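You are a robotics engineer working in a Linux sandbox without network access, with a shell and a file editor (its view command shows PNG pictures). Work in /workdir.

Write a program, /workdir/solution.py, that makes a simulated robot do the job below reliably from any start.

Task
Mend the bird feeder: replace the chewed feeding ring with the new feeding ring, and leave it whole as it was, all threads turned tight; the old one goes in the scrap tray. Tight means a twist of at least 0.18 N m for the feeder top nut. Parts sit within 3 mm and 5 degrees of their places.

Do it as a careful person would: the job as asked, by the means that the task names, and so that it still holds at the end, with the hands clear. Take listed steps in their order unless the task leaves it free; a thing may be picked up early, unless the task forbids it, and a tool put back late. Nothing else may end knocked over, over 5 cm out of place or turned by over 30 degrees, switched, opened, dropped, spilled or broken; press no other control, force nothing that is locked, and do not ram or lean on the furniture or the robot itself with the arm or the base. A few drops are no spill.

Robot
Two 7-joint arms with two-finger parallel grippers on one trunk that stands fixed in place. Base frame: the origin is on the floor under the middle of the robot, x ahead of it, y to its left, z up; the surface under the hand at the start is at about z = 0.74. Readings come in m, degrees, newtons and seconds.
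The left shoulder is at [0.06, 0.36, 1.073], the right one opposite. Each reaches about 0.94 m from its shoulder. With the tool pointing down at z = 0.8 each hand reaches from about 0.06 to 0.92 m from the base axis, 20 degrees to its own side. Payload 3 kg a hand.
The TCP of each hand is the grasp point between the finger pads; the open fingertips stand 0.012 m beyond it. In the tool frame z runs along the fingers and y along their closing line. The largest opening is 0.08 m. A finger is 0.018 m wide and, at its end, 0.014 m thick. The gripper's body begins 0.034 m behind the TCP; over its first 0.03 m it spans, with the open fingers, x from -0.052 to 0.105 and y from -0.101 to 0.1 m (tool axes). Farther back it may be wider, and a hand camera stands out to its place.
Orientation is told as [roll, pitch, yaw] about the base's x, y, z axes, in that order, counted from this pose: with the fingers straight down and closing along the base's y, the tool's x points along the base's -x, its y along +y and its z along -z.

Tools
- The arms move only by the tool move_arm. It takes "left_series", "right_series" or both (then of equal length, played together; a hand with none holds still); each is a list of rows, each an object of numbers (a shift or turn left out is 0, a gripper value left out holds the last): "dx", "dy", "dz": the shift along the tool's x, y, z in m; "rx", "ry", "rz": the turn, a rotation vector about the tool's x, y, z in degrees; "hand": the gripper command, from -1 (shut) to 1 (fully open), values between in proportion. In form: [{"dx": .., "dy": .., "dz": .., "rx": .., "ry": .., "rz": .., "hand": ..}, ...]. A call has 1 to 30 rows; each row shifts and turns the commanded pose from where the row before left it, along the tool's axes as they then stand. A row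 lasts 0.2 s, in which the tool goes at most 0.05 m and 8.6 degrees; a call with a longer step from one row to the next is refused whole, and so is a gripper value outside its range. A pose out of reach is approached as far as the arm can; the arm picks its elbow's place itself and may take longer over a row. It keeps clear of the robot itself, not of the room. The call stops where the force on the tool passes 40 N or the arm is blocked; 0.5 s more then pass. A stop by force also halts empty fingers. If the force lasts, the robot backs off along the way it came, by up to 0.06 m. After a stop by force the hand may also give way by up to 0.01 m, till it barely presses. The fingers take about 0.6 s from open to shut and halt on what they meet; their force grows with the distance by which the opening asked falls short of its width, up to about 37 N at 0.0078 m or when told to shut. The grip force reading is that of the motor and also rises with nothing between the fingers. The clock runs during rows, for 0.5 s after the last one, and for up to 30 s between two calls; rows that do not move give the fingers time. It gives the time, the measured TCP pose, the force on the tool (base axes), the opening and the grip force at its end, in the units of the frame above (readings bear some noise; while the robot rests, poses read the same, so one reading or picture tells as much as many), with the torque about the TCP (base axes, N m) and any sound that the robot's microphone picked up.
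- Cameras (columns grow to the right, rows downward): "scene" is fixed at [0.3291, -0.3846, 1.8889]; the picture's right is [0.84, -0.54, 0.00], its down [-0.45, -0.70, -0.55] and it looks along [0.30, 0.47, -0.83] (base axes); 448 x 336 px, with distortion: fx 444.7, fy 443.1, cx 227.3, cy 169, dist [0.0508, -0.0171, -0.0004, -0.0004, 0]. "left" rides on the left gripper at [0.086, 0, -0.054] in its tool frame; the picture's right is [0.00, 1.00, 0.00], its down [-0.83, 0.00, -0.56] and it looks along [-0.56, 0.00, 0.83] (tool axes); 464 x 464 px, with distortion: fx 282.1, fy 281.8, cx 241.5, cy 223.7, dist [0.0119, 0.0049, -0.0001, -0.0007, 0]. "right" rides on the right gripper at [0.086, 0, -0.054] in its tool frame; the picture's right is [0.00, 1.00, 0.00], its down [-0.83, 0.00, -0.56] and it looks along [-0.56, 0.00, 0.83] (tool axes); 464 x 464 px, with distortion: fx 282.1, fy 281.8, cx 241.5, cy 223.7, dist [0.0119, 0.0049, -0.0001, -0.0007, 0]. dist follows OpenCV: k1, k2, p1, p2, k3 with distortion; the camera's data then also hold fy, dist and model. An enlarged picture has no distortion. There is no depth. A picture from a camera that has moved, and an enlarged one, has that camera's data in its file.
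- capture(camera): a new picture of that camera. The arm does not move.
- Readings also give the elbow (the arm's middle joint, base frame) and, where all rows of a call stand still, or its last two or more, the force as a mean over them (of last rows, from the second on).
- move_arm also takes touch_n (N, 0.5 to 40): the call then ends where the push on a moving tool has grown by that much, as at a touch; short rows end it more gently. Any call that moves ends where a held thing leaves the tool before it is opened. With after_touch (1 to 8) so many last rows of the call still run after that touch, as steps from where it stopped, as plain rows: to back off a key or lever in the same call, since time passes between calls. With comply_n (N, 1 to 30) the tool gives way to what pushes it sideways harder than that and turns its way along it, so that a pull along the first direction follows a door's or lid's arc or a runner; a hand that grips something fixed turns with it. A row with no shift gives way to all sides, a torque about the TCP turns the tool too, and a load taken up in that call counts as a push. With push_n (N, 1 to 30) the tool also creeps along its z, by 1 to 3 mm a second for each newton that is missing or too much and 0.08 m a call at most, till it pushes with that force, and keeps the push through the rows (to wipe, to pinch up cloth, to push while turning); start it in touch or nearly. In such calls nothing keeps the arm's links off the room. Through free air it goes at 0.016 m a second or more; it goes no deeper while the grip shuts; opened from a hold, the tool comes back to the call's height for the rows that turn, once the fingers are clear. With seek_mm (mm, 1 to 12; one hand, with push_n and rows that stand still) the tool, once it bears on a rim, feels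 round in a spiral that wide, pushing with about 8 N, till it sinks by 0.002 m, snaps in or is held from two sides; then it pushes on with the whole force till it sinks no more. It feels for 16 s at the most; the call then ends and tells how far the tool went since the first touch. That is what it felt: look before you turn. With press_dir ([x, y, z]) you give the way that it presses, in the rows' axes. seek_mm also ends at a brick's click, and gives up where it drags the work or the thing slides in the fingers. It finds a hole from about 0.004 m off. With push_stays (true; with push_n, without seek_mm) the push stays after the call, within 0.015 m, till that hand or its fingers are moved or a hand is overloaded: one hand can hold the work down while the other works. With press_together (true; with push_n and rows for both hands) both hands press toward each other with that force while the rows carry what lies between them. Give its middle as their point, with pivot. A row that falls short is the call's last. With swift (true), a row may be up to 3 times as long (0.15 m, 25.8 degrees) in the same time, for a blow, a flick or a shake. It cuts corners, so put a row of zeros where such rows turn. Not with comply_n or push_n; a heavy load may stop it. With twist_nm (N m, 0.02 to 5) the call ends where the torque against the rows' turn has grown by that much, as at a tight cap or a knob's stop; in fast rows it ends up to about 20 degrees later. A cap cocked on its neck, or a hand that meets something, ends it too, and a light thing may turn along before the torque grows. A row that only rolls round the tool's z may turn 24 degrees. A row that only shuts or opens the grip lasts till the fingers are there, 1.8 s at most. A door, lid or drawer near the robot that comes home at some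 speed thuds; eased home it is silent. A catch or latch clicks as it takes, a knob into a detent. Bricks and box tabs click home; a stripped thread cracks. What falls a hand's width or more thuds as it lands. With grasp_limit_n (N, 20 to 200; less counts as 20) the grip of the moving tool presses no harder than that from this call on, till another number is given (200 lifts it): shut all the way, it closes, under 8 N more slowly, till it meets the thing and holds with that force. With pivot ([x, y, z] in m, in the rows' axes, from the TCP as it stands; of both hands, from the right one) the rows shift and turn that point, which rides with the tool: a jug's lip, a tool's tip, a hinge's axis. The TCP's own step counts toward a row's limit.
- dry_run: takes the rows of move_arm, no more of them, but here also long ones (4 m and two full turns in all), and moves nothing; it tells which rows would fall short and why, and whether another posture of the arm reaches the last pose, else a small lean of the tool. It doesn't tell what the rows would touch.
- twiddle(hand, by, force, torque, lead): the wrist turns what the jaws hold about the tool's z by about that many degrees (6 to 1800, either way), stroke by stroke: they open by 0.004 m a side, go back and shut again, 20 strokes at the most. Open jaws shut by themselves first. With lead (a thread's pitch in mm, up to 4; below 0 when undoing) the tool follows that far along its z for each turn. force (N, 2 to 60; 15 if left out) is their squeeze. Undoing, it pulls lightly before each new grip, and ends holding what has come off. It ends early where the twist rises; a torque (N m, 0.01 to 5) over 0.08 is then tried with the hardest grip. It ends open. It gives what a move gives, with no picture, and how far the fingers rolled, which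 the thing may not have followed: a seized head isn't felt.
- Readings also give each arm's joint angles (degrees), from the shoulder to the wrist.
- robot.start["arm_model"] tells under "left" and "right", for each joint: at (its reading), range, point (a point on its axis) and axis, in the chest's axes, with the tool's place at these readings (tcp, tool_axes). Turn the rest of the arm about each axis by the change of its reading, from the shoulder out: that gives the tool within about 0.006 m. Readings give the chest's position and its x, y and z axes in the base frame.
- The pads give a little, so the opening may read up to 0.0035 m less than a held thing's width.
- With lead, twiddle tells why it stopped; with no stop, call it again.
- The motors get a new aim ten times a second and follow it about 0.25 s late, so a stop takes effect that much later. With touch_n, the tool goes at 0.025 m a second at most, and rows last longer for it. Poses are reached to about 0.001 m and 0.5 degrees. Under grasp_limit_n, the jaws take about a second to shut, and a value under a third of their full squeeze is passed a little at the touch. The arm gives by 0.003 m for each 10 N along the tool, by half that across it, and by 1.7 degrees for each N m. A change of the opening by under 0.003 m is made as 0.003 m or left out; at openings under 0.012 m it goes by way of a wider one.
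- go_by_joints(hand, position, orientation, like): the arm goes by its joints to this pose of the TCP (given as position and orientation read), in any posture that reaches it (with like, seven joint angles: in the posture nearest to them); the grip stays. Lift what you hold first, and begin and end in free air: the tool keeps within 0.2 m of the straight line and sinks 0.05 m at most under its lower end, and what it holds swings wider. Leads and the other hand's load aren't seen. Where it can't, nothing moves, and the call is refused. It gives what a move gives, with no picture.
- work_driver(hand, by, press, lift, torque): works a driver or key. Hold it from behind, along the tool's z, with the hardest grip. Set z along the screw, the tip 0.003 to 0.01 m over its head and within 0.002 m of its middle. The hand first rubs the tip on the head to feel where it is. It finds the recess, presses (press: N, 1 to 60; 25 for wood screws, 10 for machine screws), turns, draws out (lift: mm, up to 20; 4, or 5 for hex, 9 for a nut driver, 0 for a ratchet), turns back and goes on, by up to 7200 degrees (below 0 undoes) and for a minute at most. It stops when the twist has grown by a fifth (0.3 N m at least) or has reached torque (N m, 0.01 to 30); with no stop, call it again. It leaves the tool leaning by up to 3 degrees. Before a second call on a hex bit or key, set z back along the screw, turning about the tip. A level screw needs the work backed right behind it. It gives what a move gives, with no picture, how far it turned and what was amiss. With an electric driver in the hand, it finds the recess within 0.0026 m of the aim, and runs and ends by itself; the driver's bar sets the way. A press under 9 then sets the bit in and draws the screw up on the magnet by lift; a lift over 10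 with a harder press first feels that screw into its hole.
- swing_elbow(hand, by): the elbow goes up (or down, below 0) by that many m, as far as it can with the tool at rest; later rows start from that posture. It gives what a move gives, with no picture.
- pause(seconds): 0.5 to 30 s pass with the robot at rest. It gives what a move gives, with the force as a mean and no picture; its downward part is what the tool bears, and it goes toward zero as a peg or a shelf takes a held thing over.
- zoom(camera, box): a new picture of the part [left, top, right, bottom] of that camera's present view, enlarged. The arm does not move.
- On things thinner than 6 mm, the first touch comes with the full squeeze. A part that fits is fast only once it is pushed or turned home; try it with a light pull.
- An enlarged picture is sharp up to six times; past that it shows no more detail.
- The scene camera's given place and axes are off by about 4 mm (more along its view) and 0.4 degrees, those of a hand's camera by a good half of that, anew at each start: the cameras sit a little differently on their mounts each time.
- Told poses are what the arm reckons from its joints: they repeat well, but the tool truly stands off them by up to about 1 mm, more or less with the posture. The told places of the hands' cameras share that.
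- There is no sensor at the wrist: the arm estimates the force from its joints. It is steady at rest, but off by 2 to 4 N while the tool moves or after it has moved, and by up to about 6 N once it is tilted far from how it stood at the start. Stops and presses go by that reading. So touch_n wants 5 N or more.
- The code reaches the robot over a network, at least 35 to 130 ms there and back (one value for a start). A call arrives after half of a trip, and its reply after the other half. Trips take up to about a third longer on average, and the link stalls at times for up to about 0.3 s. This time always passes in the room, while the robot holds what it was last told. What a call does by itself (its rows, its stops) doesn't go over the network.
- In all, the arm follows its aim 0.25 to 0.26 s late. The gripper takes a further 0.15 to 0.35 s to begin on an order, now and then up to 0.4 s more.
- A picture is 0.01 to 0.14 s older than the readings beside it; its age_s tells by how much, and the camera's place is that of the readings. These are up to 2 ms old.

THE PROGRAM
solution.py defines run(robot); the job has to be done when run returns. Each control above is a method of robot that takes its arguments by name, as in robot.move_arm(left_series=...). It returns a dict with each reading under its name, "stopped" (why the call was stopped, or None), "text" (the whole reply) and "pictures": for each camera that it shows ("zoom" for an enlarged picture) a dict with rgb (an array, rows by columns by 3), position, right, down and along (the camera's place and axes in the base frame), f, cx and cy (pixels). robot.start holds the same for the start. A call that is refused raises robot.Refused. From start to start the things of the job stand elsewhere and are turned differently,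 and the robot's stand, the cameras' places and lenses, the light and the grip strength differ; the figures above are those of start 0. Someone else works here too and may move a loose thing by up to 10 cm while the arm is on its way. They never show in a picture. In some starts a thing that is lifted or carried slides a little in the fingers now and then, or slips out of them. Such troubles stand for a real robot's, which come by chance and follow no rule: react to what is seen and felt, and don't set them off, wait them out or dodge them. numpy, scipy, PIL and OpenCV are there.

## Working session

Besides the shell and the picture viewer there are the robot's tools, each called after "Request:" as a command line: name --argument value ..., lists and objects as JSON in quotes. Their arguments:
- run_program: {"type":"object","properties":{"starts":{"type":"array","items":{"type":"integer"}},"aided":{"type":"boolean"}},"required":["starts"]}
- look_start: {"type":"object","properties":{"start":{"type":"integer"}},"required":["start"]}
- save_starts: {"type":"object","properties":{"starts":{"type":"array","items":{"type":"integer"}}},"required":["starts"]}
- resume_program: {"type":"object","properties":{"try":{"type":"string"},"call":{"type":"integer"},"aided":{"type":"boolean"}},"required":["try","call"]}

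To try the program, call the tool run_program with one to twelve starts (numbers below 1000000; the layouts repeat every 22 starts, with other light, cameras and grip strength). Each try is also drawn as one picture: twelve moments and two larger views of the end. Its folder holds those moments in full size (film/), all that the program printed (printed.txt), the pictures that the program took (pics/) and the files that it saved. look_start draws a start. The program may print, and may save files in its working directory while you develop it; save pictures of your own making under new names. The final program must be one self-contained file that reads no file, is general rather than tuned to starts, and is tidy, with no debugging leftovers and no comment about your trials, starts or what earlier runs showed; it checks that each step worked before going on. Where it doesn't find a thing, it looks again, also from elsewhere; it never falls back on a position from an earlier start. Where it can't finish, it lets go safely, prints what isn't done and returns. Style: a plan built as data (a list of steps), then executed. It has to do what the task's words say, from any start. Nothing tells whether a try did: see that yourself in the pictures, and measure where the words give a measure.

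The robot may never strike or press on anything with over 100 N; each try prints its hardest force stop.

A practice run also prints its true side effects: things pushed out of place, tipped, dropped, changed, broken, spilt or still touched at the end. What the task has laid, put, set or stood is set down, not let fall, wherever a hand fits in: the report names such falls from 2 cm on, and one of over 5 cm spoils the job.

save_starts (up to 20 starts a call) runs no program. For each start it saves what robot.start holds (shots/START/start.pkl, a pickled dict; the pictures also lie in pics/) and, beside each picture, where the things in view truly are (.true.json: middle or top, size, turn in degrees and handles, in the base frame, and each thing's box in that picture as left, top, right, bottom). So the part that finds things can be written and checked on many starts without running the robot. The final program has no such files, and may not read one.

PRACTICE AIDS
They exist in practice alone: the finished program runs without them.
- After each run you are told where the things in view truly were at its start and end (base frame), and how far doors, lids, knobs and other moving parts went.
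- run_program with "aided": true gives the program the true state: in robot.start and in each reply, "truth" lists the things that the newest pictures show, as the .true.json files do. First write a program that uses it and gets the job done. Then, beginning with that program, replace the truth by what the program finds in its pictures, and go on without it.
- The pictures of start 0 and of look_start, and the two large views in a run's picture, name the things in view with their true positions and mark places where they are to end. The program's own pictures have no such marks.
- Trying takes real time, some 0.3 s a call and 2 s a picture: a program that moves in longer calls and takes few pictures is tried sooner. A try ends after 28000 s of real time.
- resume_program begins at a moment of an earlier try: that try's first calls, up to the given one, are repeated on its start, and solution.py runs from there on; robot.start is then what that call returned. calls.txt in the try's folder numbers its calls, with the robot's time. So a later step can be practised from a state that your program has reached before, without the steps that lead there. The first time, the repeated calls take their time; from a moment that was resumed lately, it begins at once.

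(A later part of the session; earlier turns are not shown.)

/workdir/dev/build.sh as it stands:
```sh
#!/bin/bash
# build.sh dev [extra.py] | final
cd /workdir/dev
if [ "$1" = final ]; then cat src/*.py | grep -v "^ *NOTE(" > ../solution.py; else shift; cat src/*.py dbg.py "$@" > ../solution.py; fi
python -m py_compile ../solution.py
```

```bash
cd /workdir/dev; ./build.sh final; wc -l /workdir/solution.py; awk 'length>120{print FILENAME": "FNR}' /workdir/solution.py; grep -n -i "NOTE(\|truth" /workdir/solution.py; ls; python -m pyflakes /workdir/solution.py 2>&1 | head
```

```text
1946 /workdir/solution.py
995:    def note(self, name, pose):
1079:            self.note(name, max(sightings, key=lambda s: self.support(name, s[1], sightings))[1])
1100:        self.note(name, pose)
1109:            self.note(name, last)
1142:        moved = self.note(name, pose)
1215:            self.note('dish', pose.carry(self.at[name].inverse()).carry(self.at['dish']))
1217:            self.note(name, pose)
1518:        self.note(name, pose)
1623:                self.note('dish', self.at['dish'].shifted((rough.p - tip.p) * [1, 1, 0]))
1655:                    self.note('dish', self.at['dish'].shifted((hand.load.p - goal.p) * [1, 1, 0]))
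1769:                self.note('dish', self.at['dish'].shifted(pose.p - self.at['roof'].p))
a.txt
aA.txt
b.txt
bA.txt
ba.py
build.sh
casts.pkl
casts2.pkl
colours.pkl
cols.pkl
dbg.py
e1.py
e10.py
e11.py
e12.py
e13.py
e14.py
e15.py
e16.py
e17.py
e18.py
e19.py
e2.py
e20.py
e21.py
e22.py
e3.py
e4.py
e5.py
e6.py
e7.py
e8.py
e9.py
ed.py
final_060.py
final_062.py
geo.py
hs.py
kin.py
lg.py
lib.py
m.png
m2.png
m3.png
maps0.pkl
maps1.pkl
mapsA0.pkl
mapsA1.pkl
mk.sh
mkdrop.py
mkres.py
mont.py
oldports.pkl
p.py
ports2.pkl
res.py
ringviews.pkl
s.png
scenes0.png
scenes1.png
sec.json
sm.py
src
src_v1
src_v2
src_v3
src_v4
src_v5
src_v6
surveys.pkl
t1.py
t10.py
t11.py
t12.py
t13.py
t14.py
t15.py
t16.py
t17.py
t18.py
t19.py
t2.py
t20.py
t21.py
t22.py
t23.py
t24.py
t25.py
t26.py
t27.py
t28.py
t29.py
t3.py
t30.py
t31.py
t32.py
t33.py
t34.py
t35.py
t36.py
t37.py
t38.py
t39.py
t4.py
t40.py
t41.py
t5.py
t6.py
t7.py
t8.py
t9.py
vis.py
wander.py
x1.py
x2.py
x3.py
x4.py
x5.py
x6.py
xa.py
xj.py
python3.13: No module named pyflakes
```

```bash
sed -n 1,520p /workdir/solution.py
```

```text
"""Mend the bird feeder: strip it, swap the feeding ring, build it up again and tighten the nut."""
import contextlib
import copy
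import functools
import itertools
from collections import namedtuple
from operator import itemgetter

import cv2
import numpy as np
from scipy.ndimage import gaussian_filter1d
from scipy.spatial.transform import Rotation

UP = np.array([0.0, 0.0, 1.0])
CIRCLE = np.arange(12) * np.pi / 6
FINGERS_DOWN = np.diag([-1.0, 1.0, -1.0])
first = itemgetter(0)


class Trouble(Exception):
    """A step did not work out."""


class OutOfReach(Trouble):
    """An arm stayed short of where it was sent."""


# ---------------------------------------------------------------- geometry

class Pose(namedtuple('Pose', 'p R')):
    """A rigid frame: its origin and its axes (as columns)."""

    def out(self, points):
        return np.asarray(points) @ self.R.T + self.p

    def into(self, points):
        return (np.asarray(points) - self.p) @ self.R

    def carry(self, other):
        return Pose(self.out(other.p), self.R @ other.R)

    def inverse(self):
        return Pose(-self.p @ self.R, self.R.T)

    def shifted(self, by):
        return Pose(self.p + by, self.R)

    @property
    def axis(self):
        return self.R[:, 2]

    @property
    def lean(self):
        return angle(self.axis, UP)


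def spin(vector):
    return Rotation.from_rotvec(vector).as_matrix()


def upright(x, y, z):
    return Pose(np.array([x, y, z], float), np.eye(3))


def unit(v):
    return v / (np.linalg.norm(v, axis=-1, keepdims=True) + 1e-12)


def angle(a, b):
    """Between two unit vectors, in degrees."""
    return np.degrees(np.arccos(np.clip(a @ b, -1, 1)))


def around(radius, height, angles):
    return np.stack(np.broadcast_arrays(radius * np.cos(angles), radius * np.sin(angles), height), -1)


def lattice(*axes):
    return np.stack(np.meshgrid(*axes, indexing='ij'), -1).reshape(-1, len(axes))


def longest_run(values, test):
    return max((list(run) for good, run in itertools.groupby(values, test) if good), key=len, default=[])


def disc(radius, step):
    """Level offsets within a radius."""
    line = np.arange(-round(radius / step), round(radius / step) + 1) * step
    points = lattice(line, line, [0.0])
    return points[np.linalg.norm(points, axis=1) <= radius + 1e-9]


# ---------------------------------------------------------------- the things

class Turned:
    """A solid of revolution, given by its half section as (radius, height) corners in mm.

    The first `rims` corners show as edges in a picture. It may come to rest at any of its `leans`.
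    """
    GRAIN = 0.00025
    least_edges = 0.33

    def __init__(self, colour, rims, section, leans=(0,), clear=False):
        self.colour, self.rims, self.leans, self.clear = colour, rims, leans, clear
        self.section = np.array(section) / 1000
        self.radius, self.height = self.section.max(0)
        self.size = np.hypot(self.radius, self.height / 2)
        body = np.zeros((int(self.height / self.GRAIN) + 4, int(self.radius / self.GRAIN) + 4), np.uint8)
        cv2.fillPoly(body, [np.round(self.section / self.GRAIN + [0, 1]).astype(np.int32)], 1)
        self.core = cv2.erode(body, np.ones((5, 5), np.uint8))
        self.sides = list(zip(self.section, np.roll(self.section, -1, axis=0)))

    def resting(self, lean, yaw=0.0):
        """Its pose when it leans that much on a level top, with its middle over the origin."""
        R = spin(UP * np.radians(yaw)) @ spin([0, np.radians(lean), 0])
        depth = np.max(self.section @ [np.hypot(*R[:2, 2]), -R[2, 2]])
        return Pose(UP * depth - R[:, 2] * [1, 1, 0] * self.height / 2, R)

    def rests(self):
        yaws = range(0, 180, 10) if self.clear else range(0, 360, 20)   # the clear tube is the same from either end
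        return [self.resting(lean, yaw) for lean in self.leans for yaw in (yaws if lean % 180 else [0])]

    def blocks(self, points):
        """Which points lie inside the material."""
        x, y, z = np.moveaxis(points / self.GRAIN, -1, 0)
        row = np.clip(z + 1.5, 0, self.core.shape[0] - 1).astype(int)
        col = np.clip(np.hypot(x, y) + 0.5, 0, self.core.shape[1] - 1).astype(int)
        return self.core[row, col] > 0

    def distance(self, points):
        """How far points are from the solid, with its hollows taken as filled."""
        here = np.column_stack([np.hypot(points[:, 0], points[:, 1]), points[:, 2]])
        gap = np.full(len(here), np.inf)
        for a, b in self.sides:
            near = a + np.clip((here - a) @ (b - a) / ((b - a) @ (b - a)), 0, 1)[:, None] * (b - a)
            gap = np.minimum(gap, np.linalg.norm(np.maximum(here - near, 0), axis=1))
        return np.maximum(gap, -here[:, 1])

    def edges(self, eye):
        """Points on the rims, and on the outline as seen from the eye, with their tangents."""
        points, tangents = [], []
        for r, z in self.section[:self.rims]:
            angles = np.linspace(0, 2 * np.pi, int(np.clip(r * 1800, 24, 90)), endpoint=False)
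            points.append(around(r, z, angles))
            tangents.append(around(1.0, 0.0, angles + np.pi / 2))
        for (r0, z0), (r1, z1) in self.sides[:self.rims - 1]:
            if z1 - z0 < 0.005:
                continue
            graze = (r0 + (r1 - r0) * (eye[2] - z0) / (z1 - z0)) / (np.hypot(*eye[:2]) + 1e-9)
            for side in (-1, 1) if abs(graze) < 0.9 else ():
                bearing = np.arctan2(eye[1], eye[0]) + side * np.arccos(graze)
                a, b = around(r0, z0, bearing), around(r1, z1, bearing)
                share = np.linspace(0.1, 0.9, int(np.clip((z1 - z0) * 400, 4, 14)))[:, None]
                points.append(a + share * (b - a))
                tangents.append(np.tile(unit(b - a), (len(share), 1)))
        return np.vstack(points), np.vstack(tangents)

    def corners(self):
        return np.vstack([around(r, z, np.arange(36) * np.pi / 18) for r, z in self.section])

    def skin(self, pitch):
        """Points all over the surface, about a pitch apart."""
        points = []
        for a, b in self.sides:
            count = max(1, round(np.linalg.norm(b - a) / pitch))
            for r, z in a + (np.arange(count)[:, None] + 0.5) / count * (b - a):
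                points.append(around(r, z, np.linspace(0, 2 * np.pi, int(2 * np.pi * r / pitch) + 3)[1:]))
        return np.vstack(points)


class Tray:
    """The scrap tray: a shallow box with its long side along x."""
    colour, clear, radius, height, floor = 'steel', False, 0.085, 0.03, 0.004
    least_edges = 0.7
    half = np.array([0.064, 0.054, 0.0])

    def rests(self):
        return [Pose(np.zeros(3), spin(UP * np.radians(yaw))) for yaw in range(0, 180, 15)]

    def blocks(self, points):
        return np.zeros(points.shape[:-1], bool)

    def distance(self, points):
        return np.linalg.norm(np.maximum(np.abs(points) - self.half - UP * self.height, 0), axis=1)

    def edges(self, eye):
        run = np.linspace(-0.8, 0.8, 14)
        long, short = lattice(run, [-1, 1], [0]), lattice([-1, 1], run, [0])
        tangents = np.repeat(np.eye(3)[:2], len(long), axis=0)
        return np.vstack([long, short]) * self.half + UP * self.height, tangents

    def skin(self, pitch):
        run = np.linspace(-0.95, 0.95, int(0.13 / pitch) + 2)
        return lattice(run, run, [0]) * self.half + UP * self.height


RING_SECTION = [(28.1, 0), (28.05, 35.9), (25.8, 35.9), (24.6, 28.3), (20.3, 28.3), (20.5, 0)]
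PORT_HEIGHT, PORT_RADIUS, RING_WALLS = 0.0147, 0.0057, (0.0204, 0.0281)
SHAPES = {
    'dish': Turned('black', 2, [(77.7, 0), (84.4, 17.6), (81, 17.6), (76, 8), (0, 8), (0, 0)]),
    'rod': Turned('any', 3, [(4, 0), (4, 151.2), (3, 153.2), (0, 153.2), (0, 0)]),
    'tip': Turned('any', 2, [(4, 0), (3, 2), (0, 2), (0, 0)]),
    'old ring': Turned('pale green', 5, RING_SECTION, (0, 22, 90, 180)),
    'new ring': Turned('green', 5, RING_SECTION, (0, 22, 90, 180)),
    'tube': Turned('any', 4, [(24.35, 0), (24.35, 80), (21.2, 80), (21.2, 0)], (0, 90), clear=True),
    'collar': Turned('red', 6, [(16.5, 0), (19.2, 0), (20.8, 5.9), (26.9, 5.9), (26.9, 17.8), (4.4, 17.8),
                                (4.4, 5.9), (16.5, 5.9)], (0, 90, 180)),
    'roof': Turned('copper', 6, [(71.1, 0), (71.1, 1.4), (29.4, 24.5), (12.9, 24.5), (12.9, 43.4), (4.4, 43.4),
                                 (4.4, 22), (28, 22), (68, 0)], (0, 144)),
    'nut': Turned('brass', 4, [(4.2, 0), (13.5, 0), (13.1, 15.5), (10, 20.4), (0, 23), (0, 0)], (0, 90, 158)),
    'tray': Tray(),
}
# Height of each part's foot over the foot of the dish when the feeder is whole.
SEAT = {'dish': 0.0, 'rod': 0.008, 'tip': 0.1592, 'old ring': 0.008, 'new ring': 0.008, 'tube': 0.036,
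        'collar': 0.110, 'roof': 0.106, 'nut': 0.150}
WOOD = (1.0, 0.84, 0.66), (1.0, 0.91, 0.77)   # from deep to pale, as red : green : blue, with no colour cast
# Hue range in degrees, saturation range, brightness range.
COLOURS = {
    'any': ((0, 360), (0, 1), (0, 1)),
    'wood': ((15, 70), (0.12, 0.68), (0.16, 1)),
    'black': ((0, 360), (0, 1), (0, 0.38)),
    'steel': ((175, 275), (0.04, 0.55), (0.1, 1)),
    'green': ((85, 175), (0.35, 1), (0.04, 1)),
    'pale green': ((60, 185), (0.1, 0.75), (0.08, 1)),
    'red': ((330, 378), (0.3, 1), (0.12, 1)),
    'copper': ((3, 42), (0.3, 1), (0.12, 1)),
    'brass': ((20, 75), (0.25, 1), (0.1, 1)),
}


# ---------------------------------------------------------------- pictures

def camera_pose(picture):
    axes = np.column_stack([picture[k] for k in ('right', 'down', 'along')])
    return Pose(np.array(picture['position'], float), Rotation.from_matrix(axes).as_matrix())


def project(lens, local):
    """Pixels of points given in a camera's axes."""
    x, y = np.moveaxis(local[..., :2] / np.maximum(local[..., 2:], 1e-3), -1, 0)
    if lens.get('dist') is not None:
        k1, k2, p1, p2, _ = lens['dist']
        r2 = np.minimum(x * x + y * y, 2.0)
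        gain = 1 + k1 * r2 + k2 * r2 * r2
        x, y = (x * gain + 2 * p1 * x * y + p2 * (r2 + 2 * x * x),
                y * gain + 2 * p2 * x * y + p1 * (r2 + 2 * y * y))
    return np.stack([lens['cx'] + lens['f'] * x, lens['cy'] + lens.get('fy', lens['f']) * y], -1)


def sample(image, pixels):
    """The picture's values at pixels of any array shape."""
    flat = pixels.reshape(-1, 2).astype(np.float32)
    padded = np.resize(flat, (len(flat) // 2000 + 1, 2000, 2))
    values = cv2.remap(image, padded, None, cv2.INTER_LINEAR, borderMode=cv2.BORDER_REPLICATE)
    return values.reshape(-1, *image.shape[2:])[:len(flat)].reshape(*pixels.shape[:-1], *image.shape[2:])


def in_gripper(points, opening):
    """Which points, in the tool's axes, lie in the fingers or the palm."""
    x, y, z = np.moveaxis(points, -1, 0)
    y, back = np.abs(y) - opening / 2, np.maximum(0, -z - 0.006)
    finger = (np.abs(x) < 0.0115 + 0.2 * back) & (z < 0.0135) & (y > 0.0003) & (y < 0.017 + 1.3 * back)
    return finger | ((z < -0.034) & (np.abs(x) < 0.025))


class View:
    """A picture with its camera's pose and, for a hand's camera, the gripper that may be in the way."""

    def __init__(self, picture, mount_error=None, tool=None, opening=0.0, balance=1.0):
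        self.lens, self.tool, self.opening, self.balance = picture, tool, opening, balance
        self.told = camera_pose(picture)
        self.camera = self.told.carry(mount_error or upright(0, 0, 0))
        self.rgb = np.ascontiguousarray(picture['rgb'], np.float32)
        self.tone = np.log(cv2.GaussianBlur(self.rgb, (0, 0), 0.8) + 25)

    def pixels(self, points):
        return project(self.lens, self.camera.into(points))

    def scale(self, point):
        """Pixels to the metre at a point."""
        return self.lens['f'] / max(0.03, self.camera.into(point)[2])

    def framed(self, pixels):
        return np.all((pixels > 3) & (pixels < np.array(self.rgb.shape[1::-1]) - 4), axis=-1)

    def unhidden(self, points, things):
        """Which points neither the things nor the gripper hide."""
        rays = points[:, None] + unit(self.camera.p - points)[:, None] * np.arange(0.001, 0.15, 0.0012)[:, None]
        ahead = self.camera.into(rays)[..., 2] > 0
        hit = np.zeros(ahead.shape, bool)
        for shape, pose in things:
            hit |= shape.blocks(pose.into(rays))
        free = ~(hit & ahead).any(1)
        return free & self.past_gripper(points) if self.tool else free

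    def past_gripper(self, points):
        reach = np.minimum(np.linalg.norm(points - self.camera.p, axis=1)[:, None], np.arange(0.06, 0.14, 0.003))
        rays = self.camera.p + unit(points - self.camera.p)[:, None] * reach[..., None]
        return ~in_gripper(self.tool.into(rays), self.opening).any(1)

    def hsv(self):
        smooth = cv2.GaussianBlur(self.rgb, (0, 0), 1.0) * self.balance / 255
        return np.moveaxis(cv2.cvtColor(np.float32(smooth), cv2.COLOR_RGB2HSV), -1, 0)

    @functools.lru_cache(maxsize=4)
    def is_colour(self, colour):
        """A mask of the pixels of a colour."""
        (h0, h1), (s0, s1), (v0, v1) = COLOURS[colour]
        h, s, v = self.hsv()
        return np.float32(((h - h0) % 360 <= h1 - h0) & (s >= s0) & (s <= s1) & (v >= v0) & (np.minimum(v, 1) <= v1))

    def share(self, colour, points, unseen=0):
        """For each row of points, the share of those in the picture that have the colour."""
        pixels = self.pixels(points)
        seen = self.framed(pixels)
        count = seen.sum(-1)
        return np.where(count >= 6, (sample(self.is_colour(colour), pixels) * seen).sum(-1) / (count + 1e-9), unseen)

    def cover(self, things):
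        """A mask of the pixels that the things take up."""
        mask = np.zeros(self.rgb.shape[:2], np.float32)
        for shape, pose in things:
            if self.camera.into(pose.p)[2] > shape.radius:
                outline = np.clip(self.pixels(pose.out(shape.skin(0.01))), -2000, 2000).astype(np.int32)
                cv2.fillConvexPoly(mask, cv2.convexHull(outline), 1)
        return mask

    def contrast(self, points, others):
        """For each row of points, how much their hue differs from that at a row of others, from 0 to 1."""
        here, there = (np.median(sample(self.tone, self.pixels(p)), axis=1) for p in (points, others))
        gap = np.ptp(here - there, axis=1)
        return gap ** 2 / (gap ** 2 + 0.12 ** 2)

    @functools.lru_cache(maxsize=6)
    def edge_field(self, blur):
        """Edge direction (as a doubled angle) times a strength that levels off at 1."""
        gy, gx = np.gradient(cv2.GaussianBlur(self.tone, (0, 0), blur), axis=(0, 1))
        xx, yy, xy = (gx * gx).sum(2), (gy * gy).sum(2), (gx * gy).sum(2)
        floor = 4 * np.median(xx + yy) + (0.012 / max(1.0, blur)) ** 2
        return np.float32(np.dstack([xx - yy, 2 * xy]) / (xx + yy + floor)[..., None])

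    def outline(self, model, others):
        """The visible edge points of placed shapes, and their normals in the picture."""
        points, tangents = [], []
        for shape, pose in model:
            p, t = shape.edges(pose.into(self.camera.p))
            points.append(pose.out(p))
            tangents.append(t @ pose.R.T)
        points, tangents = np.vstack(points), np.vstack(tangents)
        keep = self.unhidden(points, [(shape, pose) for shape, pose in model + others if not shape.clear])
        along = unit(self.pixels(points + 1e-4 * tangents) - self.pixels(points))
        return points[keep], along[keep, ::-1] * [1, -1]

    def nearest_edges(self, pixels, normals, reach):
        """For each pixel: how far along its normal the likeliest edge lies, and how clear it is."""
        steps = np.arange(-int(2 * reach) - 3, int(2 * reach) + 4) / 2
        line = pixels[:, None] + normals[:, None] * steps[:, None]
        aside = normals[:, None, ::-1] * [1.5, -1.5]
        profile = sum(sample(self.tone, line + k * aside) for k in (-1, 0, 1)) / 3
        slope = np.linalg.norm(profile[:, 2:] - profile[:, :-2], axis=2)
        left, mid, right = slope[:, :-2], slope[:, 1:-1], slope[:, 2:]
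        steps = steps[2:-2]
        clarity = mid ** 2 / (mid ** 2 + 0.04 ** 2) * ((mid >= left) & (mid > right))
        best = np.arange(len(pixels)), np.argmax(clarity * mid ** 0.3 * np.exp(-(steps / reach) ** 2), axis=1)
        bend = np.minimum(left[best] - 2 * mid[best] + right[best], -1e-9)
        return steps[best[1]] + np.clip((left[best] - right[best]) / bend, -1, 1) / 4, clarity[best]


def placed(group, pose):
    """A group is a list of (shape, height over the group's foot); this gives each shape its pose."""
    return [(shape, pose.shifted(pose.axis * lift)) for shape, lift in group]


def scores(view, group, pose, others, offsets, step):
    """How well edges and colours bear out the group at each offset from a pose: (edges, colours)."""
    model = placed(group, pose)
    points, normals = view.outline(model, others)
    useful = view.framed(view.pixels(points + offsets[::len(offsets) // 30 + 1, None])).any(0)
    keep = np.flatnonzero(useful)[::useful.sum() // 140 + 1]
    pixels = view.pixels(points[keep] + offsets[:, None])
    nx, ny = normals[keep].T
    blur = max(0.3, 0.4 * step * view.scale(pose.p + UP * group[-1][1]))
    field = sample(view.edge_field(round(blur, 1)), pixels)
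    seen = view.framed(pixels)
    agree = (field[..., 0] * (nx * nx - ny * ny) + field[..., 1] * 2 * nx * ny) * seen
    edges = agree.sum(1) / np.maximum(seen.sum(1), max(36, 0.5 * len(keep)))
    colours = np.ones(len(offsets))
    for shape, place in model:
        skin = place.out(shape.skin(shape.radius / 3))
        shows = view.unhidden(skin, model + others)   # what shows through the tube is tinted, and so left out
        if shows.mean() > 0.15 or len(model) == 1:
            skin = skin[shows][::shows.sum() // 40 + 1]
            colours = np.minimum(colours, view.share(shape.colour, skin + offsets[:, None], 1))
    return edges, colours


def fit(views, group, pose, others, slack, reach=0.002, calibrate=False):
    """Slide a group onto the edges in the views.

    slack: how far it may plausibly be off (level, in height, in lean, in yaw; m and degrees).
    With calibrate, the error of the camera's mount is fitted as well. Gives (pose, mount error).
    """
    level, height, lean, yaw = slack
    spread = np.r_[level, level, height, np.radians([lean, lean, yaw]),
                   np.array([0.003] * 3 + [0.005] * 3) * (1 if calibrate else 1e-6)]
    change = np.zeros(12)
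    for shrink in (1, 0.6, 0.35, 0.2, 0.2):
        rows, gaps, clarities, widths = [], [], [], []
        for view in views:
            points, normals = view.outline(placed(group, pose), others)
            keep = view.framed(view.pixels(points))
            points, normals = points[keep], normals[keep]
            if not len(points):
                continue
            pixels, local = view.pixels(points), view.camera.into(points)
            width = max(1.5, reach * shrink * view.scale(points.mean(0)))
            gap, clarity = view.nearest_edges(pixels, normals, width)
            pull = np.column_stack([((project(view.lens, local + 1e-5 * e) - pixels) * normals).sum(1) * 1e5
                                    for e in np.eye(3)])
            world = pull @ view.camera.R.T
            rows.append(np.hstack([world, np.cross(points - pose.p, world), -pull, -np.cross(local, pull)]))
            gaps.append(gap), clarities.append(clarity), widths.append(np.full(len(gap), width))
        if not rows:
            break
        rows, gaps, clarities, widths = np.vstack(rows) * spread, *map(np.concatenate, (gaps, clarities, widths))
        step = np.zeros(12)
        for soft in (1.0, 0.6, 0.4, 0.3):
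            weight = clarities / (1 + ((gaps - rows @ step) / (soft * widths)) ** 2) ** 2 / (0.8 * widths) ** 2
            step = np.linalg.solve(rows.T @ (rows * weight[:, None]) + np.eye(12), rows.T @ (weight * gaps) - change)
        change += step
        step *= spread
        pose = Pose(pose.p + step[:3], spin(step[3:6]) @ pose.R)
        for view in views:
            view.camera = view.camera.carry(Pose(step[6:9], spin(step[9:])))
    return pose, views[0].told.inverse().carry(views[0].camera)


def peaks(offsets, values, apart, count):
    """Indices of the best values that lie some way apart."""
    values, best = values.copy(), []
    while len(best) < count and np.isfinite(values).any():
        best.append(np.argmax(values))
        values[np.linalg.norm(offsets - offsets[best[-1]], axis=1) < apart] = -np.inf
    return best


def agreement(view, group, pose, others):
    """How well edges and colours bear out the group at a pose, each from 0 to 1."""
    return [values[0] for values in scores(view, group, pose, others, np.zeros((1, 3)), 0.0005)]


def locate(view, group, guesses, others, radius, slack):
    """The pose of the group within a radius of one of the guesses, or None."""
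    size = max(shape.radius for shape, _ in group)
    step = min(max(radius / 14, 0.0005), size / 6, 0.006)
    offsets, rough = disc(radius, step), []
    for guess in guesses:
        edges, colours = scores(view, group, guess, others, offsets, step)
        merit = edges + 0.5 * np.minimum(colours, 0.6)
        rough += [(merit[i], guess.shifted(offsets[i])) for i in peaks(offsets, merit, size / 2, 2)]
    rough.sort(key=first, reverse=True)
    best, best_merit = None, 0
    for merit, pose in rough[:3]:
        if merit < max(0.2, rough[0][0] - 0.15):
            break
        fine = max(step / 3, 0.0004)
        offsets = disc(5 * fine, fine)
        pose = pose.shifted(offsets[np.argmax(scores(view, group, pose, others, offsets, fine)[0])])
        pose = fit([view], group, pose, others, slack, min(0.002, size / 4))[0]
        edges, colours = agreement(view, group, pose, others)
        merit = edges + 0.5 * min(colours, 0.6)
        if edges > group[0][0].least_edges and colours > 0.25 and merit > best_merit:
            best, best_merit = pose, merit
    return best


def port_bearing(view, foot, things):
    """Which way the four ports of an upright feeding ring face, from 0 to 90 degrees."""
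    def rims(lift=0.0, wider=0.0, onward=0.0):
        phases = np.arange(24) * np.pi / 12 + onward / PORT_RADIUS
        aside, up, _ = around(PORT_RADIUS + wider, 0.0, phases).T
        bearings = np.radians(np.arange(360).reshape(4, 90, 1))
        walls = [around(r, PORT_HEIGHT + lift + up, bearings + np.arcsin(aside / r)) for r in RING_WALLS]
        return foot + np.concatenate(walls, axis=2)

    def change(a, b):
        return np.sum((sample(tone, view.pixels(a)) - sample(tone, view.pixels(b))) ** 2, axis=-1)

    tone = np.log(cv2.GaussianBlur(view.rgb, (0, 0), 1.2) + 10)   # brings out the ring's dark inside
    seen, merits = view.unhidden(rims().reshape(-1, 3), things).reshape(4, 90, -1), []
    for lift in np.arange(-2, 3) * 0.0007:
        across = change(rims(lift, wider=-0.0004), rims(lift, wider=0.0004))
        along = change(rims(lift, onward=-0.0004), rims(lift, onward=0.0004))
        agree = seen * (across - along) / (across + along + 0.3 ** 2)
        merits.append(agree.sum((0, 2)) / np.sqrt(seen.sum((0, 2)) + 1))
    return np.argmax(gaussian_filter1d(merits, 1.5, mode='wrap').max(0))


def salience(view, shape, spots, known):
    """How much something new of the shape's colour stands out over each spot, best with bare wood round it."""
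    middles = spots[:, None] + UP * min(shape.radius, shape.height / 2)
    inside = middles + disc(0.8 * shape.radius, shape.radius / 3)
    outside = middles + around(shape.radius + 0.03, 0.0, np.arange(24) * np.pi / 12)
    new = 1 - np.minimum(1, 2 * sample(view.cover(known), view.pixels(inside)).mean(1))
    return new * view.share(shape.colour, inside) ** 0.5 * view.share('wood', outside) * view.contrast(inside, outside)


def likely_spots(view, shape, spots, known):
    merit = salience(view, shape, spots, known)
    return [spots[i] for i in peaks(spots, merit, 0.06, 5) if merit[i] > 0.12]


def sift(mask, how, size):
    return cv2.morphologyEx(mask.astype(np.uint8), how, cv2.getStructuringElement(cv2.MORPH_ELLIPSE, (size, size)))


def patches(mask, least):
    """The connected patches of a mask that have at least so many cells."""
    count, labels, stats, _ = cv2.connectedComponentsWithStats(mask, connectivity=4)
    return [(labels == k).astype(np.uint8) for k in range(1, count) if stats[k, cv2.CC_STAT_AREA] >= least]
```

```bash
sed -n 520,980p /workdir/solution.py
```

```text
    return [(labels == k).astype(np.uint8) for k in range(1, count) if stats[k, cv2.CC_STAT_AREA] >= least]


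def hull(mask):
    return cv2.fillConvexPoly(np.zeros_like(mask), cv2.convexHull(cv2.findNonZero(mask)), 1)


def wood_balance(views, level):
    """The gains that take a colour cast out of one camera's views; the table is the warmest large surface in them."""
    spots = lattice(np.arange(0.45, 0.8, 0.01), np.arange(-0.45, 0.45, 0.01), [level])
    colours = np.vstack([sample(view.rgb, view.pixels(spots))[view.framed(view.pixels(spots))] for view in views]) + 1
    warmth = colours[:, 0] / colours[:, 2]
    colour = np.median(colours[warmth >= np.median(warmth)], axis=0)
    gains = np.clip(colour / colour[0], *WOOD) / colour
    return gains / gains[1]


class Table:
    """A map of the bare table top, and of whatever unknown things stand on it."""
    CELL, CORNER, CELLS = 0.005, np.array([0.2, -0.75]), (200, 310)
    TALL = 0.28

    def __init__(self, level, views, things):
        self.level = level
        spots = lattice(*(np.arange(n) * self.CELL + c for n, c in zip(self.CELLS, self.CORNER)), [level])
        # Floor and wall can pass for pale wood, so only full colour counts for the table's extent.
        wooden = patches(self.wood(spots, views, things, 0.6), 1)
        if not wooden:
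            raise Trouble('the table does not show')
        top = hull(max(wooden, key=np.sum))
        bare = self.wood(spots, views, things, 0.35) & top
        unknown = np.zeros_like(top)
        for patch in patches(sift(top > bare, cv2.MORPH_OPEN, 11), 1):
            unknown |= hull(patch)
        self.to_edge = cv2.distanceTransform(np.uint8(bare > unknown), cv2.DIST_L2, 5) * self.CELL
        outside, inside = (np.minimum(cv2.distanceTransform(m, cv2.DIST_L2, 5), 200) for m in (1 - unknown, unknown))
        self.to_unknown = (outside - inside) * self.CELL
        self.top = top

    def wood(self, spots, views, things, fullness):
        """The cells that lie under a known thing or show as wood, in a large patch, in one of the views."""
        found = np.zeros(len(spots), bool)
        for view in views:
            mask, saturation = view.is_colour('wood') > 0, view.hsv()[1]
            mask &= saturation > fullness * np.percentile(np.append(saturation[mask], 0), 75)
            mask = sum(patches(sift(mask, cv2.MORPH_OPEN, 5), 0.04 * mask.size), np.zeros(mask.shape, np.float32))
            mask *= 1 - view.cover(things)
            pixels = view.pixels(spots)
            found |= view.framed(pixels) & (view.camera.into(spots)[:, 2] > 0.05) & (sample(mask, pixels) > 0.5)
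        for shape, pose in things:
            found |= np.linalg.norm((spots - pose.p)[:, :2], axis=1) < shape.radius + 0.015
        return sift(sift(found.reshape(self.CELLS), cv2.MORPH_CLOSE, 7), cv2.MORPH_OPEN, 21)

    def spots(self, every):
        """Points on the table top, in every so many cells."""
        cells = np.argwhere(self.top[::every, ::every]) * every
        return np.column_stack([cells * self.CELL + self.CORNER, np.full(len(cells), self.level)])

    def cell(self, points):
        return tuple(np.clip(np.round((points[:, :2] - self.CORNER) / self.CELL), 0, np.array(self.CELLS) - 1)
                     .astype(int).T)

    def room(self, points):
        """How far points are from the nearest end of the bare top."""
        return self.to_edge[self.cell(points)]

    def distance(self, points):
        """How far points are from the unknown things, which are taken to be tall."""
        return np.hypot(*np.maximum(0, [self.to_unknown[self.cell(points)], points[:, 2] - self.level - self.TALL]))

    @contextlib.contextmanager
    def trimmed(self, by):
        """Take the unknown things to be that much slimmer for a while."""
        self.to_unknown += by
        try:
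            yield
        finally:
            self.to_unknown -= by

# ---------------------------------------------------------------- arms and hands

def tool_axes(yaw, tilt=0.0):
    """Fingers down, then tilted with the camera going up, then turned about the vertical (degrees)."""
    return spin(UP * np.radians(yaw)) @ spin([0, np.radians(tilt), 0]) @ FINGERS_DOWN


def yaw_of(R, near):
    return near + (np.degrees(np.arctan2(-R[0, 1], R[1, 1])) - near + 180) % 360 - 180


class Stance(namedtuple('Stance', 'pose yaw')):
    """A pose of the tool, and its yaw counted through whole turns of the wrist."""

    def shifted(self, by):
        return Stance(self.pose.shifted(by), self.yaw)

    @property
    def standoff(self):
        """From where the open hand looks at a part and comes in to this stance."""
        return self.shifted(UP * 0.06 - self.pose.axis * [0.035, 0.035, 0])

    def toward(self, goal, share):
        """Part of the way to another stance. The wrist turns before it tilts, and rises before it turns back."""
        a, b = (spin(-UP * np.radians(s.yaw)) @ s.pose.R for s in (self, goal))
        eased = share ** 2 if b[2, 2] > a[2, 2] else 1 - (1 - share) ** 2
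        yaw = self.yaw + share * (goal.yaw - self.yaw)
        R = spin(UP * np.radians(yaw)) @ a @ spin(eased * Rotation.from_matrix(a.T @ b).as_rotvec())
        return Stance(Pose(self.pose.p + share * (goal.pose.p - self.pose.p), R), yaw)


def plain(x, y, z, yaw=0.0, tilt=0.0):
    return Stance(Pose(np.array([x, y, z], float), tool_axes(yaw, tilt)), yaw)


class Grip(namedtuple('Grip', 'tilt held width')):
    """A way to hold a part: the tool's tilt, the part's pose in the tool's axes, and the width held."""

    @staticmethod
    def standing(tilt, height, back, width):
        """With the tool's point that high over an upright part's foot, and that far behind its axis."""
        return Grip(tilt, Pose(np.array([back, 0, height]), tool_axes(0, tilt)).inverse(), width)

    def misfit(self, part, yaw):
        """The turn (a rotation vector) that the tool at that yaw needs to match the lean of the part."""
        axis = tool_axes(yaw, self.tilt) @ self.held.axis
        return unit(np.cross(axis, part.axis) + 1e-9) * angle(axis, part.axis)

    def stance(self, part, yaw):
        """The tool's stance when it holds the part at that pose."""
        R = spin(np.radians(self.misfit(part, yaw))) @ tool_axes(yaw, self.tilt)
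        return Stance(Pose(part.p - R @ self.held.p, R), yaw_of(R, yaw))

    def like(self, other):
        return angle(self.held.axis, other.held.axis) < 12 and np.linalg.norm(self.held.p - other.held.p) < 0.008


def box(xs, ys, zs):
    points = lattice(*(np.linspace(lo, hi, int((hi - lo) / 0.02) + 2) for lo, hi in (xs, ys, zs)))
    return points[np.any((points == points.min(0)) | (points == points.max(0)), axis=1)]


PALM = np.vstack([box((-0.021, 0.021), (-0.102, 0.102), (-0.107, -0.036)),
                  box((-0.052, -0.028), (-0.02, 0.02), (-0.085, -0.049)),
                  box((0.072, 0.109), (-0.013, 0.013), (-0.087, -0.053)),
                  *(around(0.048, z, CIRCLE) for z in np.arange(-0.11, -0.25, -0.03))])
WRIST = np.vstack([around(0.12, z, CIRCLE) for z in (-0.21, -0.3)])
BALL = unit(box((-0.01, 0.015), (-0.01, 0.015), (-0.01, 0.015)) - 0.0025)


def hand_points(opening):
    finger = np.vstack([box((-0.009, 0.009), (0, 0.014), (-0.008, 0.012)),
                        box((-0.011, 0.011), (0.008, 0.027), (-0.036, -0.025))]) + [0, opening / 2, 0]
    return np.vstack([PALM, finger, finger * [1, -1, 1]])


class Arm:
    """The arm's joint model, to tell what it can reach."""

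    def __init__(self, start, name):
        model = start['arm_model'][name]
        chest = Pose(np.array(start['chest position']), np.array(start['chest axes']).T)
        self.zero = np.radians(model['at'])
        self.low, self.high = np.radians(model['range']).T
        self.points, self.axes = chest.out(model['point']), unit(np.array(model['axis']) @ chest.R.T)
        self.tool = chest.carry(Pose(np.array(model['tcp']), Rotation.from_matrix(model['tool_axes']).as_matrix().T))
        self.home = Stance(self.tool, yaw_of(self.tool.R, 0))

    def forward(self, angles):
        frame, points, axes = upright(0, 0, 0), [], []
        for point, axis, R in zip(self.points, self.axes, spin(self.axes * (angles - self.zero)[:, None])):
            points.append(frame.out(point)), axes.append(frame.R @ axis)
            frame = frame.carry(Pose(point - R @ point, R))
        return frame.carry(self.tool), np.array(points), np.array(axes)

    def may_reach(self, point):
        """A quick test that a point on the table lies comfortably within the arm's range."""
        return 0.38 < np.linalg.norm((point - self.points[0])[:2]) < 0.73

    def reach(self, stance):
        """(Least room to a joint limit in degrees, points on the wrist and forearm), or None if out of reach."""
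        angles, middle, half = self.zero, (self.low + self.high) / 2, (self.high - self.low) / 2
        for k in range(1, 33):
            goal = self.home.toward(stance, min(1, k / 16)).pose
            tool, points, axes = self.forward(angles)
            error = np.r_[goal.p - tool.p, 0.3 * Rotation.from_matrix(goal.R @ tool.R.T).as_rotvec()]
            jacobian = np.vstack([np.cross(axes, tool.p - points).T, 0.3 * axes.T])
            inverse = jacobian.T @ np.linalg.inv(jacobian @ jacobian.T + 3e-4 * np.eye(6))
            ease = (np.eye(7) - inverse @ jacobian) @ (-0.3 * ((angles - middle) / half) ** 5) * (k < 26)
            angles = np.clip(angles + np.clip(inverse @ error + ease, -0.5, 0.5), self.low, self.high)
        if np.linalg.norm(error) > 0.001:
            return None
        room = np.degrees(np.minimum(angles - self.low, self.high - angles).min())
        forearm = points[4] + np.array([0, 0.25, 0.5])[:, None] * (points[3] - points[4])
        centres = np.vstack([forearm, points[4] + 0.06 * axes[5], points[4] - 0.06 * axes[5]])
        return room, (centres[:, None] + 0.065 * BALL).reshape(-1, 3)


class Hand:
    """One hand: its moves, its camera and what it holds."""

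    def __init__(self, robot, name):
        self.robot, self.name, self.side = robot, name, 1 if name == 'left' else -1
        self.arm = Arm(robot.start, name)
        self.part = self.grip = self.lost = self.mount_error = None
        self.balance = 1.0
        self.aim = self.arm.home
        self.read(robot.start)
        self.aim = self.stance
        self.lens = robot.start['pictures'][name]
        self.mount = self.pose.inverse().carry(camera_pose(self.lens))

    def read(self, reply):
        R = Rotation.from_euler('xyz', reply[self.name + '_orientation'], degrees=True).as_matrix() @ FINGERS_DOWN
        self.pose = Pose(np.array(reply[self.name + '_position']), R)
        self.stance = Stance(self.pose, yaw_of(R, self.aim.yaw))
        self.opening = reply[self.name + '_gripper_width']
        self.force = np.array(reply[self.name + '_contact_force'])
        self.torque = np.array(reply[self.name + '_wrist_torque'])
        self.joints = np.array(reply[self.name + '_joint angles'])

    @property
    def load(self):
        """The pose of the part that the hand holds."""
        return self.pose.carry(self.grip.held)

    @property
    def wound(self):
        """Whether the shoulder has wound itself up toward the ends of its joints."""
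        return np.abs(self.joints[[0, 2]]).max() > 115

    def points(self):
        """Points on the hand and on what it holds, in the tool's axes."""
        load = [self.grip.held.out(SHAPES[self.part].skin(0.015))] if self.part else []
        return np.vstack([hand_points(self.opening), *load])

    def play(self, rows, end, **options):
        """Run rows that lead to a stance. True if a touch or a twist, as asked for, ended them early."""
        start, roll = self.stance.yaw, self.joints[6]
        reply = self.robot.move_arm(**{self.name + '_series': rows}, **options)
        stopped, self.aim = reply['stopped'] or '', end
        self.read(reply)
        if stopped:
            self.stance = Stance(self.pose, yaw_of(self.pose.R, start + self.joints[6] - roll))
        askew = np.degrees(Rotation.from_matrix(end.pose.R.T @ self.pose.R).magnitude())
        short = np.linalg.norm(end.pose.p - self.pose.p)
        if stopped or short > 0.002 or askew > 1.5:
            self.aim = self.stance
        if self.part and ('left the tool' in stopped or self.opening < 0.6 * self.grip.width):
            self.lost, self.part = (self.part, self.load), None
            raise Trouble(f'the {self.lost[0]} slipped out of the fingers')
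        if stopped and not options:
            raise Trouble(f'the {self.name} arm was stopped: {stopped}')
        if not stopped and 'push_n' not in options and (short > 0.015 or askew > 10):
            raise OutOfReach(f'the {self.name} arm does not reach')
        return bool(stopped)

    def go(self, *stances, step=0.04, turn=8.0, **options):
        """Move through stances in steps of that size (m, degrees). True if stopped by a touch or a twist."""
        way = [self.aim]
        for goal in stances:
            start, count = way[-1], 1
            while True:
                leg = [start.toward(goal, k / count) for k in range(count + 1)]
                moves = [self.row(a, b) for a, b in zip(leg, leg[1:])]
                excess = max(max(np.linalg.norm(m[:3]) / step, np.linalg.norm(m[3:]) / turn) for m in moves)
                excess = max(excess, abs(goal.yaw - start.yaw) / count / turn)
                if excess <= 1.001:
                    break
                count = max(count + 1, int(count * excess))
            way += leg[1:]
        way.append(way[-1])
        for index in range(0, len(way) - 1, 30):
            part = way[index:index + 31]
            rows = [dict(zip(('dx', 'dy', 'dz', 'rx', 'ry', 'rz'), self.row(a, b).tolist()))
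                    for a, b in zip(part, part[1:])]
            if self.play(rows, part[-1], **options):
                return True
        return False

    @staticmethod
    def row(a, b):
        move = a.pose.inverse().carry(b.pose)
        return np.r_[move.p, Rotation.from_matrix(move.R).as_rotvec(degrees=True)]

    def corrected(self, goal):
        """The stance to aim for so that the tool, which lags its aim a little, comes to the goal."""
        return Stance(Pose(goal.pose.p + self.aim.pose.p - self.pose.p,
                           self.aim.pose.R @ self.pose.R.T @ goal.pose.R), goal.yaw)

    def settle(self, goal, within):
        """Come to a stance closely, from just above, since the joints stick in very small moves.

        It ends where the tool bears on something.
        """
        self.go(goal, step=0.02)
        for _ in range(4):
            miss = goal.pose.p - self.pose.p
            askew = np.degrees(Rotation.from_matrix(goal.pose.R.T @ self.pose.R).magnitude())
            if np.linalg.norm(miss[:2]) <= within and abs(miss[2]) < 0.0015 and askew < 0.7 or self.force[2] > 12:
                return
            aim = self.corrected(goal)
            self.go(aim.shifted(UP * 0.006), aim, step=0.003)
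        if np.linalg.norm(goal.pose.p - self.pose.p) > 0.004:
            raise OutOfReach(f'the {self.name} arm does not reach')

    def unwind(self, stance):
        """Swing, high in the free, to a stance in the arm's plain posture."""
        turns = Rotation.from_matrix(stance.pose.R @ FINGERS_DOWN).as_euler('xyz', degrees=True)
        like = [0, -30, 0, 150, 0, 60, float(np.clip(stance.yaw, -90, 90))]
        reply = self.robot.go_by_joints(hand=self.name, position=stance.pose.p.tolist(), orientation=turns.tolist(),
                                        like=like)
        self.aim = stance
        self.read(reply)
        self.aim = self.stance

    def roll_to(self, yaw, rise=0.0, turn=22.0, **options):
        """Turn about the fingers' own axis, rising along it meanwhile."""
        by = yaw - self.aim.yaw
        count = int(abs(by) / turn) + 1
        rows = [{'rz': -by / count, 'dz': -rise / count}] * count
        end = self.aim.pose.carry(Pose(-UP * rise, spin(-UP * np.radians(by))))
        return self.play(rows, Stance(end, yaw), **options)

    def feel_in(self, direction):
        """Press the part, which bears on a rim, that way and feel round for the opening."""
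        self.play([{}] * 3, self.aim, push_n=7, seek_mm=3, press_dir=(direction @ self.pose.R).tolist())
        self.aim = self.stance

    def wait(self, seconds):
        self.read(self.robot.pause(seconds=seconds))

    def open(self, width=0.08):
        self.part = None
        self.play([{'hand': float(min(1, width / 0.04 - 1))}], self.aim)

    def shut(self, part, grip):
        """Close the fingers gently on a part, then grip it firmly."""
        self.play([{'hand': grip.width / 0.04 - 1}, {'hand': -1}], self.aim)
        if abs(self.opening - grip.width) > 0.004:
            raise Trouble(f'the fingers did not get the {part}')
        self.part, self.grip = part, grip

    def look(self, points=None):
        """A picture of the hand's camera, enlarged on the points if there are any."""
        if points is None:
            picture = self.robot.capture(camera=self.name)['pictures'][self.name]
        else:
            size = np.array(self.lens['rgb'].shape[1::-1])
            pixels = project(self.lens, self.pose.carry(self.mount).into(points))
            half = np.clip(np.ptp(pixels, axis=0).max() / 2 + 10, size.min() / 12, size.min() / 2)
            centre = np.clip((pixels.min(0) + pixels.max(0)) / 2, half, size - half)
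            frame = [int(v) for v in (*(centre - half), *(centre + half))]
            picture = self.robot.zoom(camera=self.name, box=frame)['pictures']['zoom']
        return View(picture, self.mount_error, self.pose, self.opening, self.balance)


# ---------------------------------------------------------------- grips

# The rod stands too tall for a hand over the rings and the tube, so these are held from the side.
GRIPS = {
    'nut': Grip.standing(0, 0.014, 0, 0.0255),
    'roof': Grip.standing(0, 0.0385, 0, 0.0245),
    'collar': Grip.standing(0, 0.0195, 0, 0.0525),
    'tube': Grip.standing(65, 0.063, 0.0035, 0.047),
    'old ring': Grip.standing(65, 0.036, 0.0035, 0.0555),
    'new ring': Grip.standing(65, 0.036, 0.0035, 0.0555),
}
RING_FROM_ABOVE = Grip.standing(0, 0.026, 0, 0.0555)
TILTS = (0, -25, 25, 48, 65)
# Where along its axis a loose part is taken when its usual grip cannot be had.
WAIST = {'nut': 0.012, 'roof': 0.0385, 'collar': 0.014, 'tube': 0.055, 'old ring': 0.028, 'new ring': 0.028}


def landing(name, grip):
    """How to put down a part held like that so that it stands, or else comes nearest to standing.

    Gives (the degrees by which it falls short of that, a grip whose part is the spot on the table).
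    """
    shape, hand, options = SHAPES[name], hand_points(grip.width + 0.014), []
    corners = grip.held.out(shape.corners())
    for tilt in range(-25, 66):
        R = tool_axes(0, tilt)
        lean, foot, lowest = angle(R @ grip.held.axis, UP), np.min(corners @ R[2]), np.min(hand @ R[2])
        rest = 0 if lean < 25 else 90 if abs(lean - 90) < 10 else 180
        spot = R @ grip.held.out(UP * shape.height / 2) * [1, 1, 0] + UP * min(foot, lowest)
        cost = rest + abs(lean - rest) + 4000 * max(0, foot - lowest)
        options.append((cost, Grip(tilt, Pose(-spot, R).inverse(), grip.width)))
    return min(options, key=first)


def any_grips(name, lean, rim):
    """Grips across a loose part that lies at a lean, with those first after which it can be stood up.

    If it lies behind a rim of some height, the fingers stay over that and take it by their tips.
    """
    shape, width, grips = SHAPES[name], GRIPS[name].width, []
    on_end, lowest = not 10 < lean < 170, rim + 0.0035 if rim else 0.002
    for yaw, tilt in itertools.product(range(0, 360, 360 if on_end else 45 if lean > 140 else 180), TILTS):
        part = shape.resting(180 * round(lean / 180) if on_end else lean, yaw)
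        waist = part.out(UP * WAIST[name])
        highest = shape.height - waist[2] + (0.007 if rim else 0.003) if on_end else 0.015 if rim else 0.005
        for rise in np.arange(0, highest, 0.001):
            tool = Pose(waist + UP * rise, tool_axes(0, tilt))
            hand = tool.out(hand_points(width + 0.01))
            if hand[:, 2].min() > lowest and shape.distance(part.into(hand)).min() > 0:
                grips.append(Grip(tilt, tool.inverse().carry(part), width))
                break
    return sorted(grips, key=lambda grip: round(landing(name, grip)[0] / 20))


# ---------------------------------------------------------------- the bench: what is where

LOOKOUTS = [(0.42, 0.42), (0.62, 0.40), (0.60, 0.14), (0.42, 0.16)]
REST = (0.36, 0.46)
# From where a part is seen all round: yaws to choose from, tilt, height over the part's middle.
SIDES = [((-100, -130, -70), 0, 0.135), ((-10, -35, 15), 0, 0.095), ((75, 50, 95), 0, 0.095),
         ((110, 90, 70), 50, 0.125)]
# How far a guess may be off, as `fit` takes it.
STANDING, FALLEN = (0.01, 0.003, 1.5, 10), (0.01, 0.005, 8, 8)
CLOSE_UP, IN_HAND = (0.003, 0.002, 1.0, 3), (0.003, 0.003, 2.5, 1)
LOOKALIKE = {'dish': 'tray', 'tray': 'dish', 'old ring': 'new ring', 'new ring': 'old ring'}

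Approach = namedtuple('Approach', 'merit hand grip stance')
Ground = namedtuple('Ground', 'floor rim')


class Bench:
    """Finds the things, keeps track of them, and plans where hands and parts have room."""

    def __init__(self, robot):
        self.robot = robot
        self.mishaps = (Trouble, robot.Refused, ValueError)   # the last: a picture with nothing to measure in it
        self.hands = [Hand(robot, 'left'), Hand(robot, 'right')]
        self.level, self.table, self.overviews = 0.74, None, []
        self.stack = ['dish', 'rod', 'old ring', 'tube', 'collar', 'roof', 'nut']
        self.at = {}
        self.ports = {'old ring': [], 'new ring': []}   # which way they faced, each time the ring was seen on the dish
        self.ring_by_dish = False   # then the new ring may be caught on the rim, and move with the feeder
        self.balked = set()         # the parts that would not go onto the rod

    # -- what is known

    def things(self, without=()):
        poses = {**self.at, **{hand.part: hand.load for hand in self.hands if hand.part}}
        return [(SHAPES[name], pose) for name, pose in poses.items() if name not in without]

    def seat(self, name):
        dish = self.at['dish']
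        return Pose(dish.out(UP * SEAT[name]), dish.R)

    def middle(self, name, pose=None):
        return (pose or self.at[name]).out(UP * SHAPES[name].height / 2)

    def off_axis(self, point):
        """How far a point is from the feeder's axis."""
        return np.linalg.norm(self.at['dish'].into(point)[:2])

    def ground(self, name, point):
        """The heights of what a loose part at a point lies on (dish, tray or table), and of the rim over that."""
        for vessel, floor in (('dish', SEAT['rod']), ('tray', Tray.floor)):
            if name in GRIPS and vessel in self.at and np.linalg.norm((point - self.at[vessel].p)[:2]) < 0.06:
```

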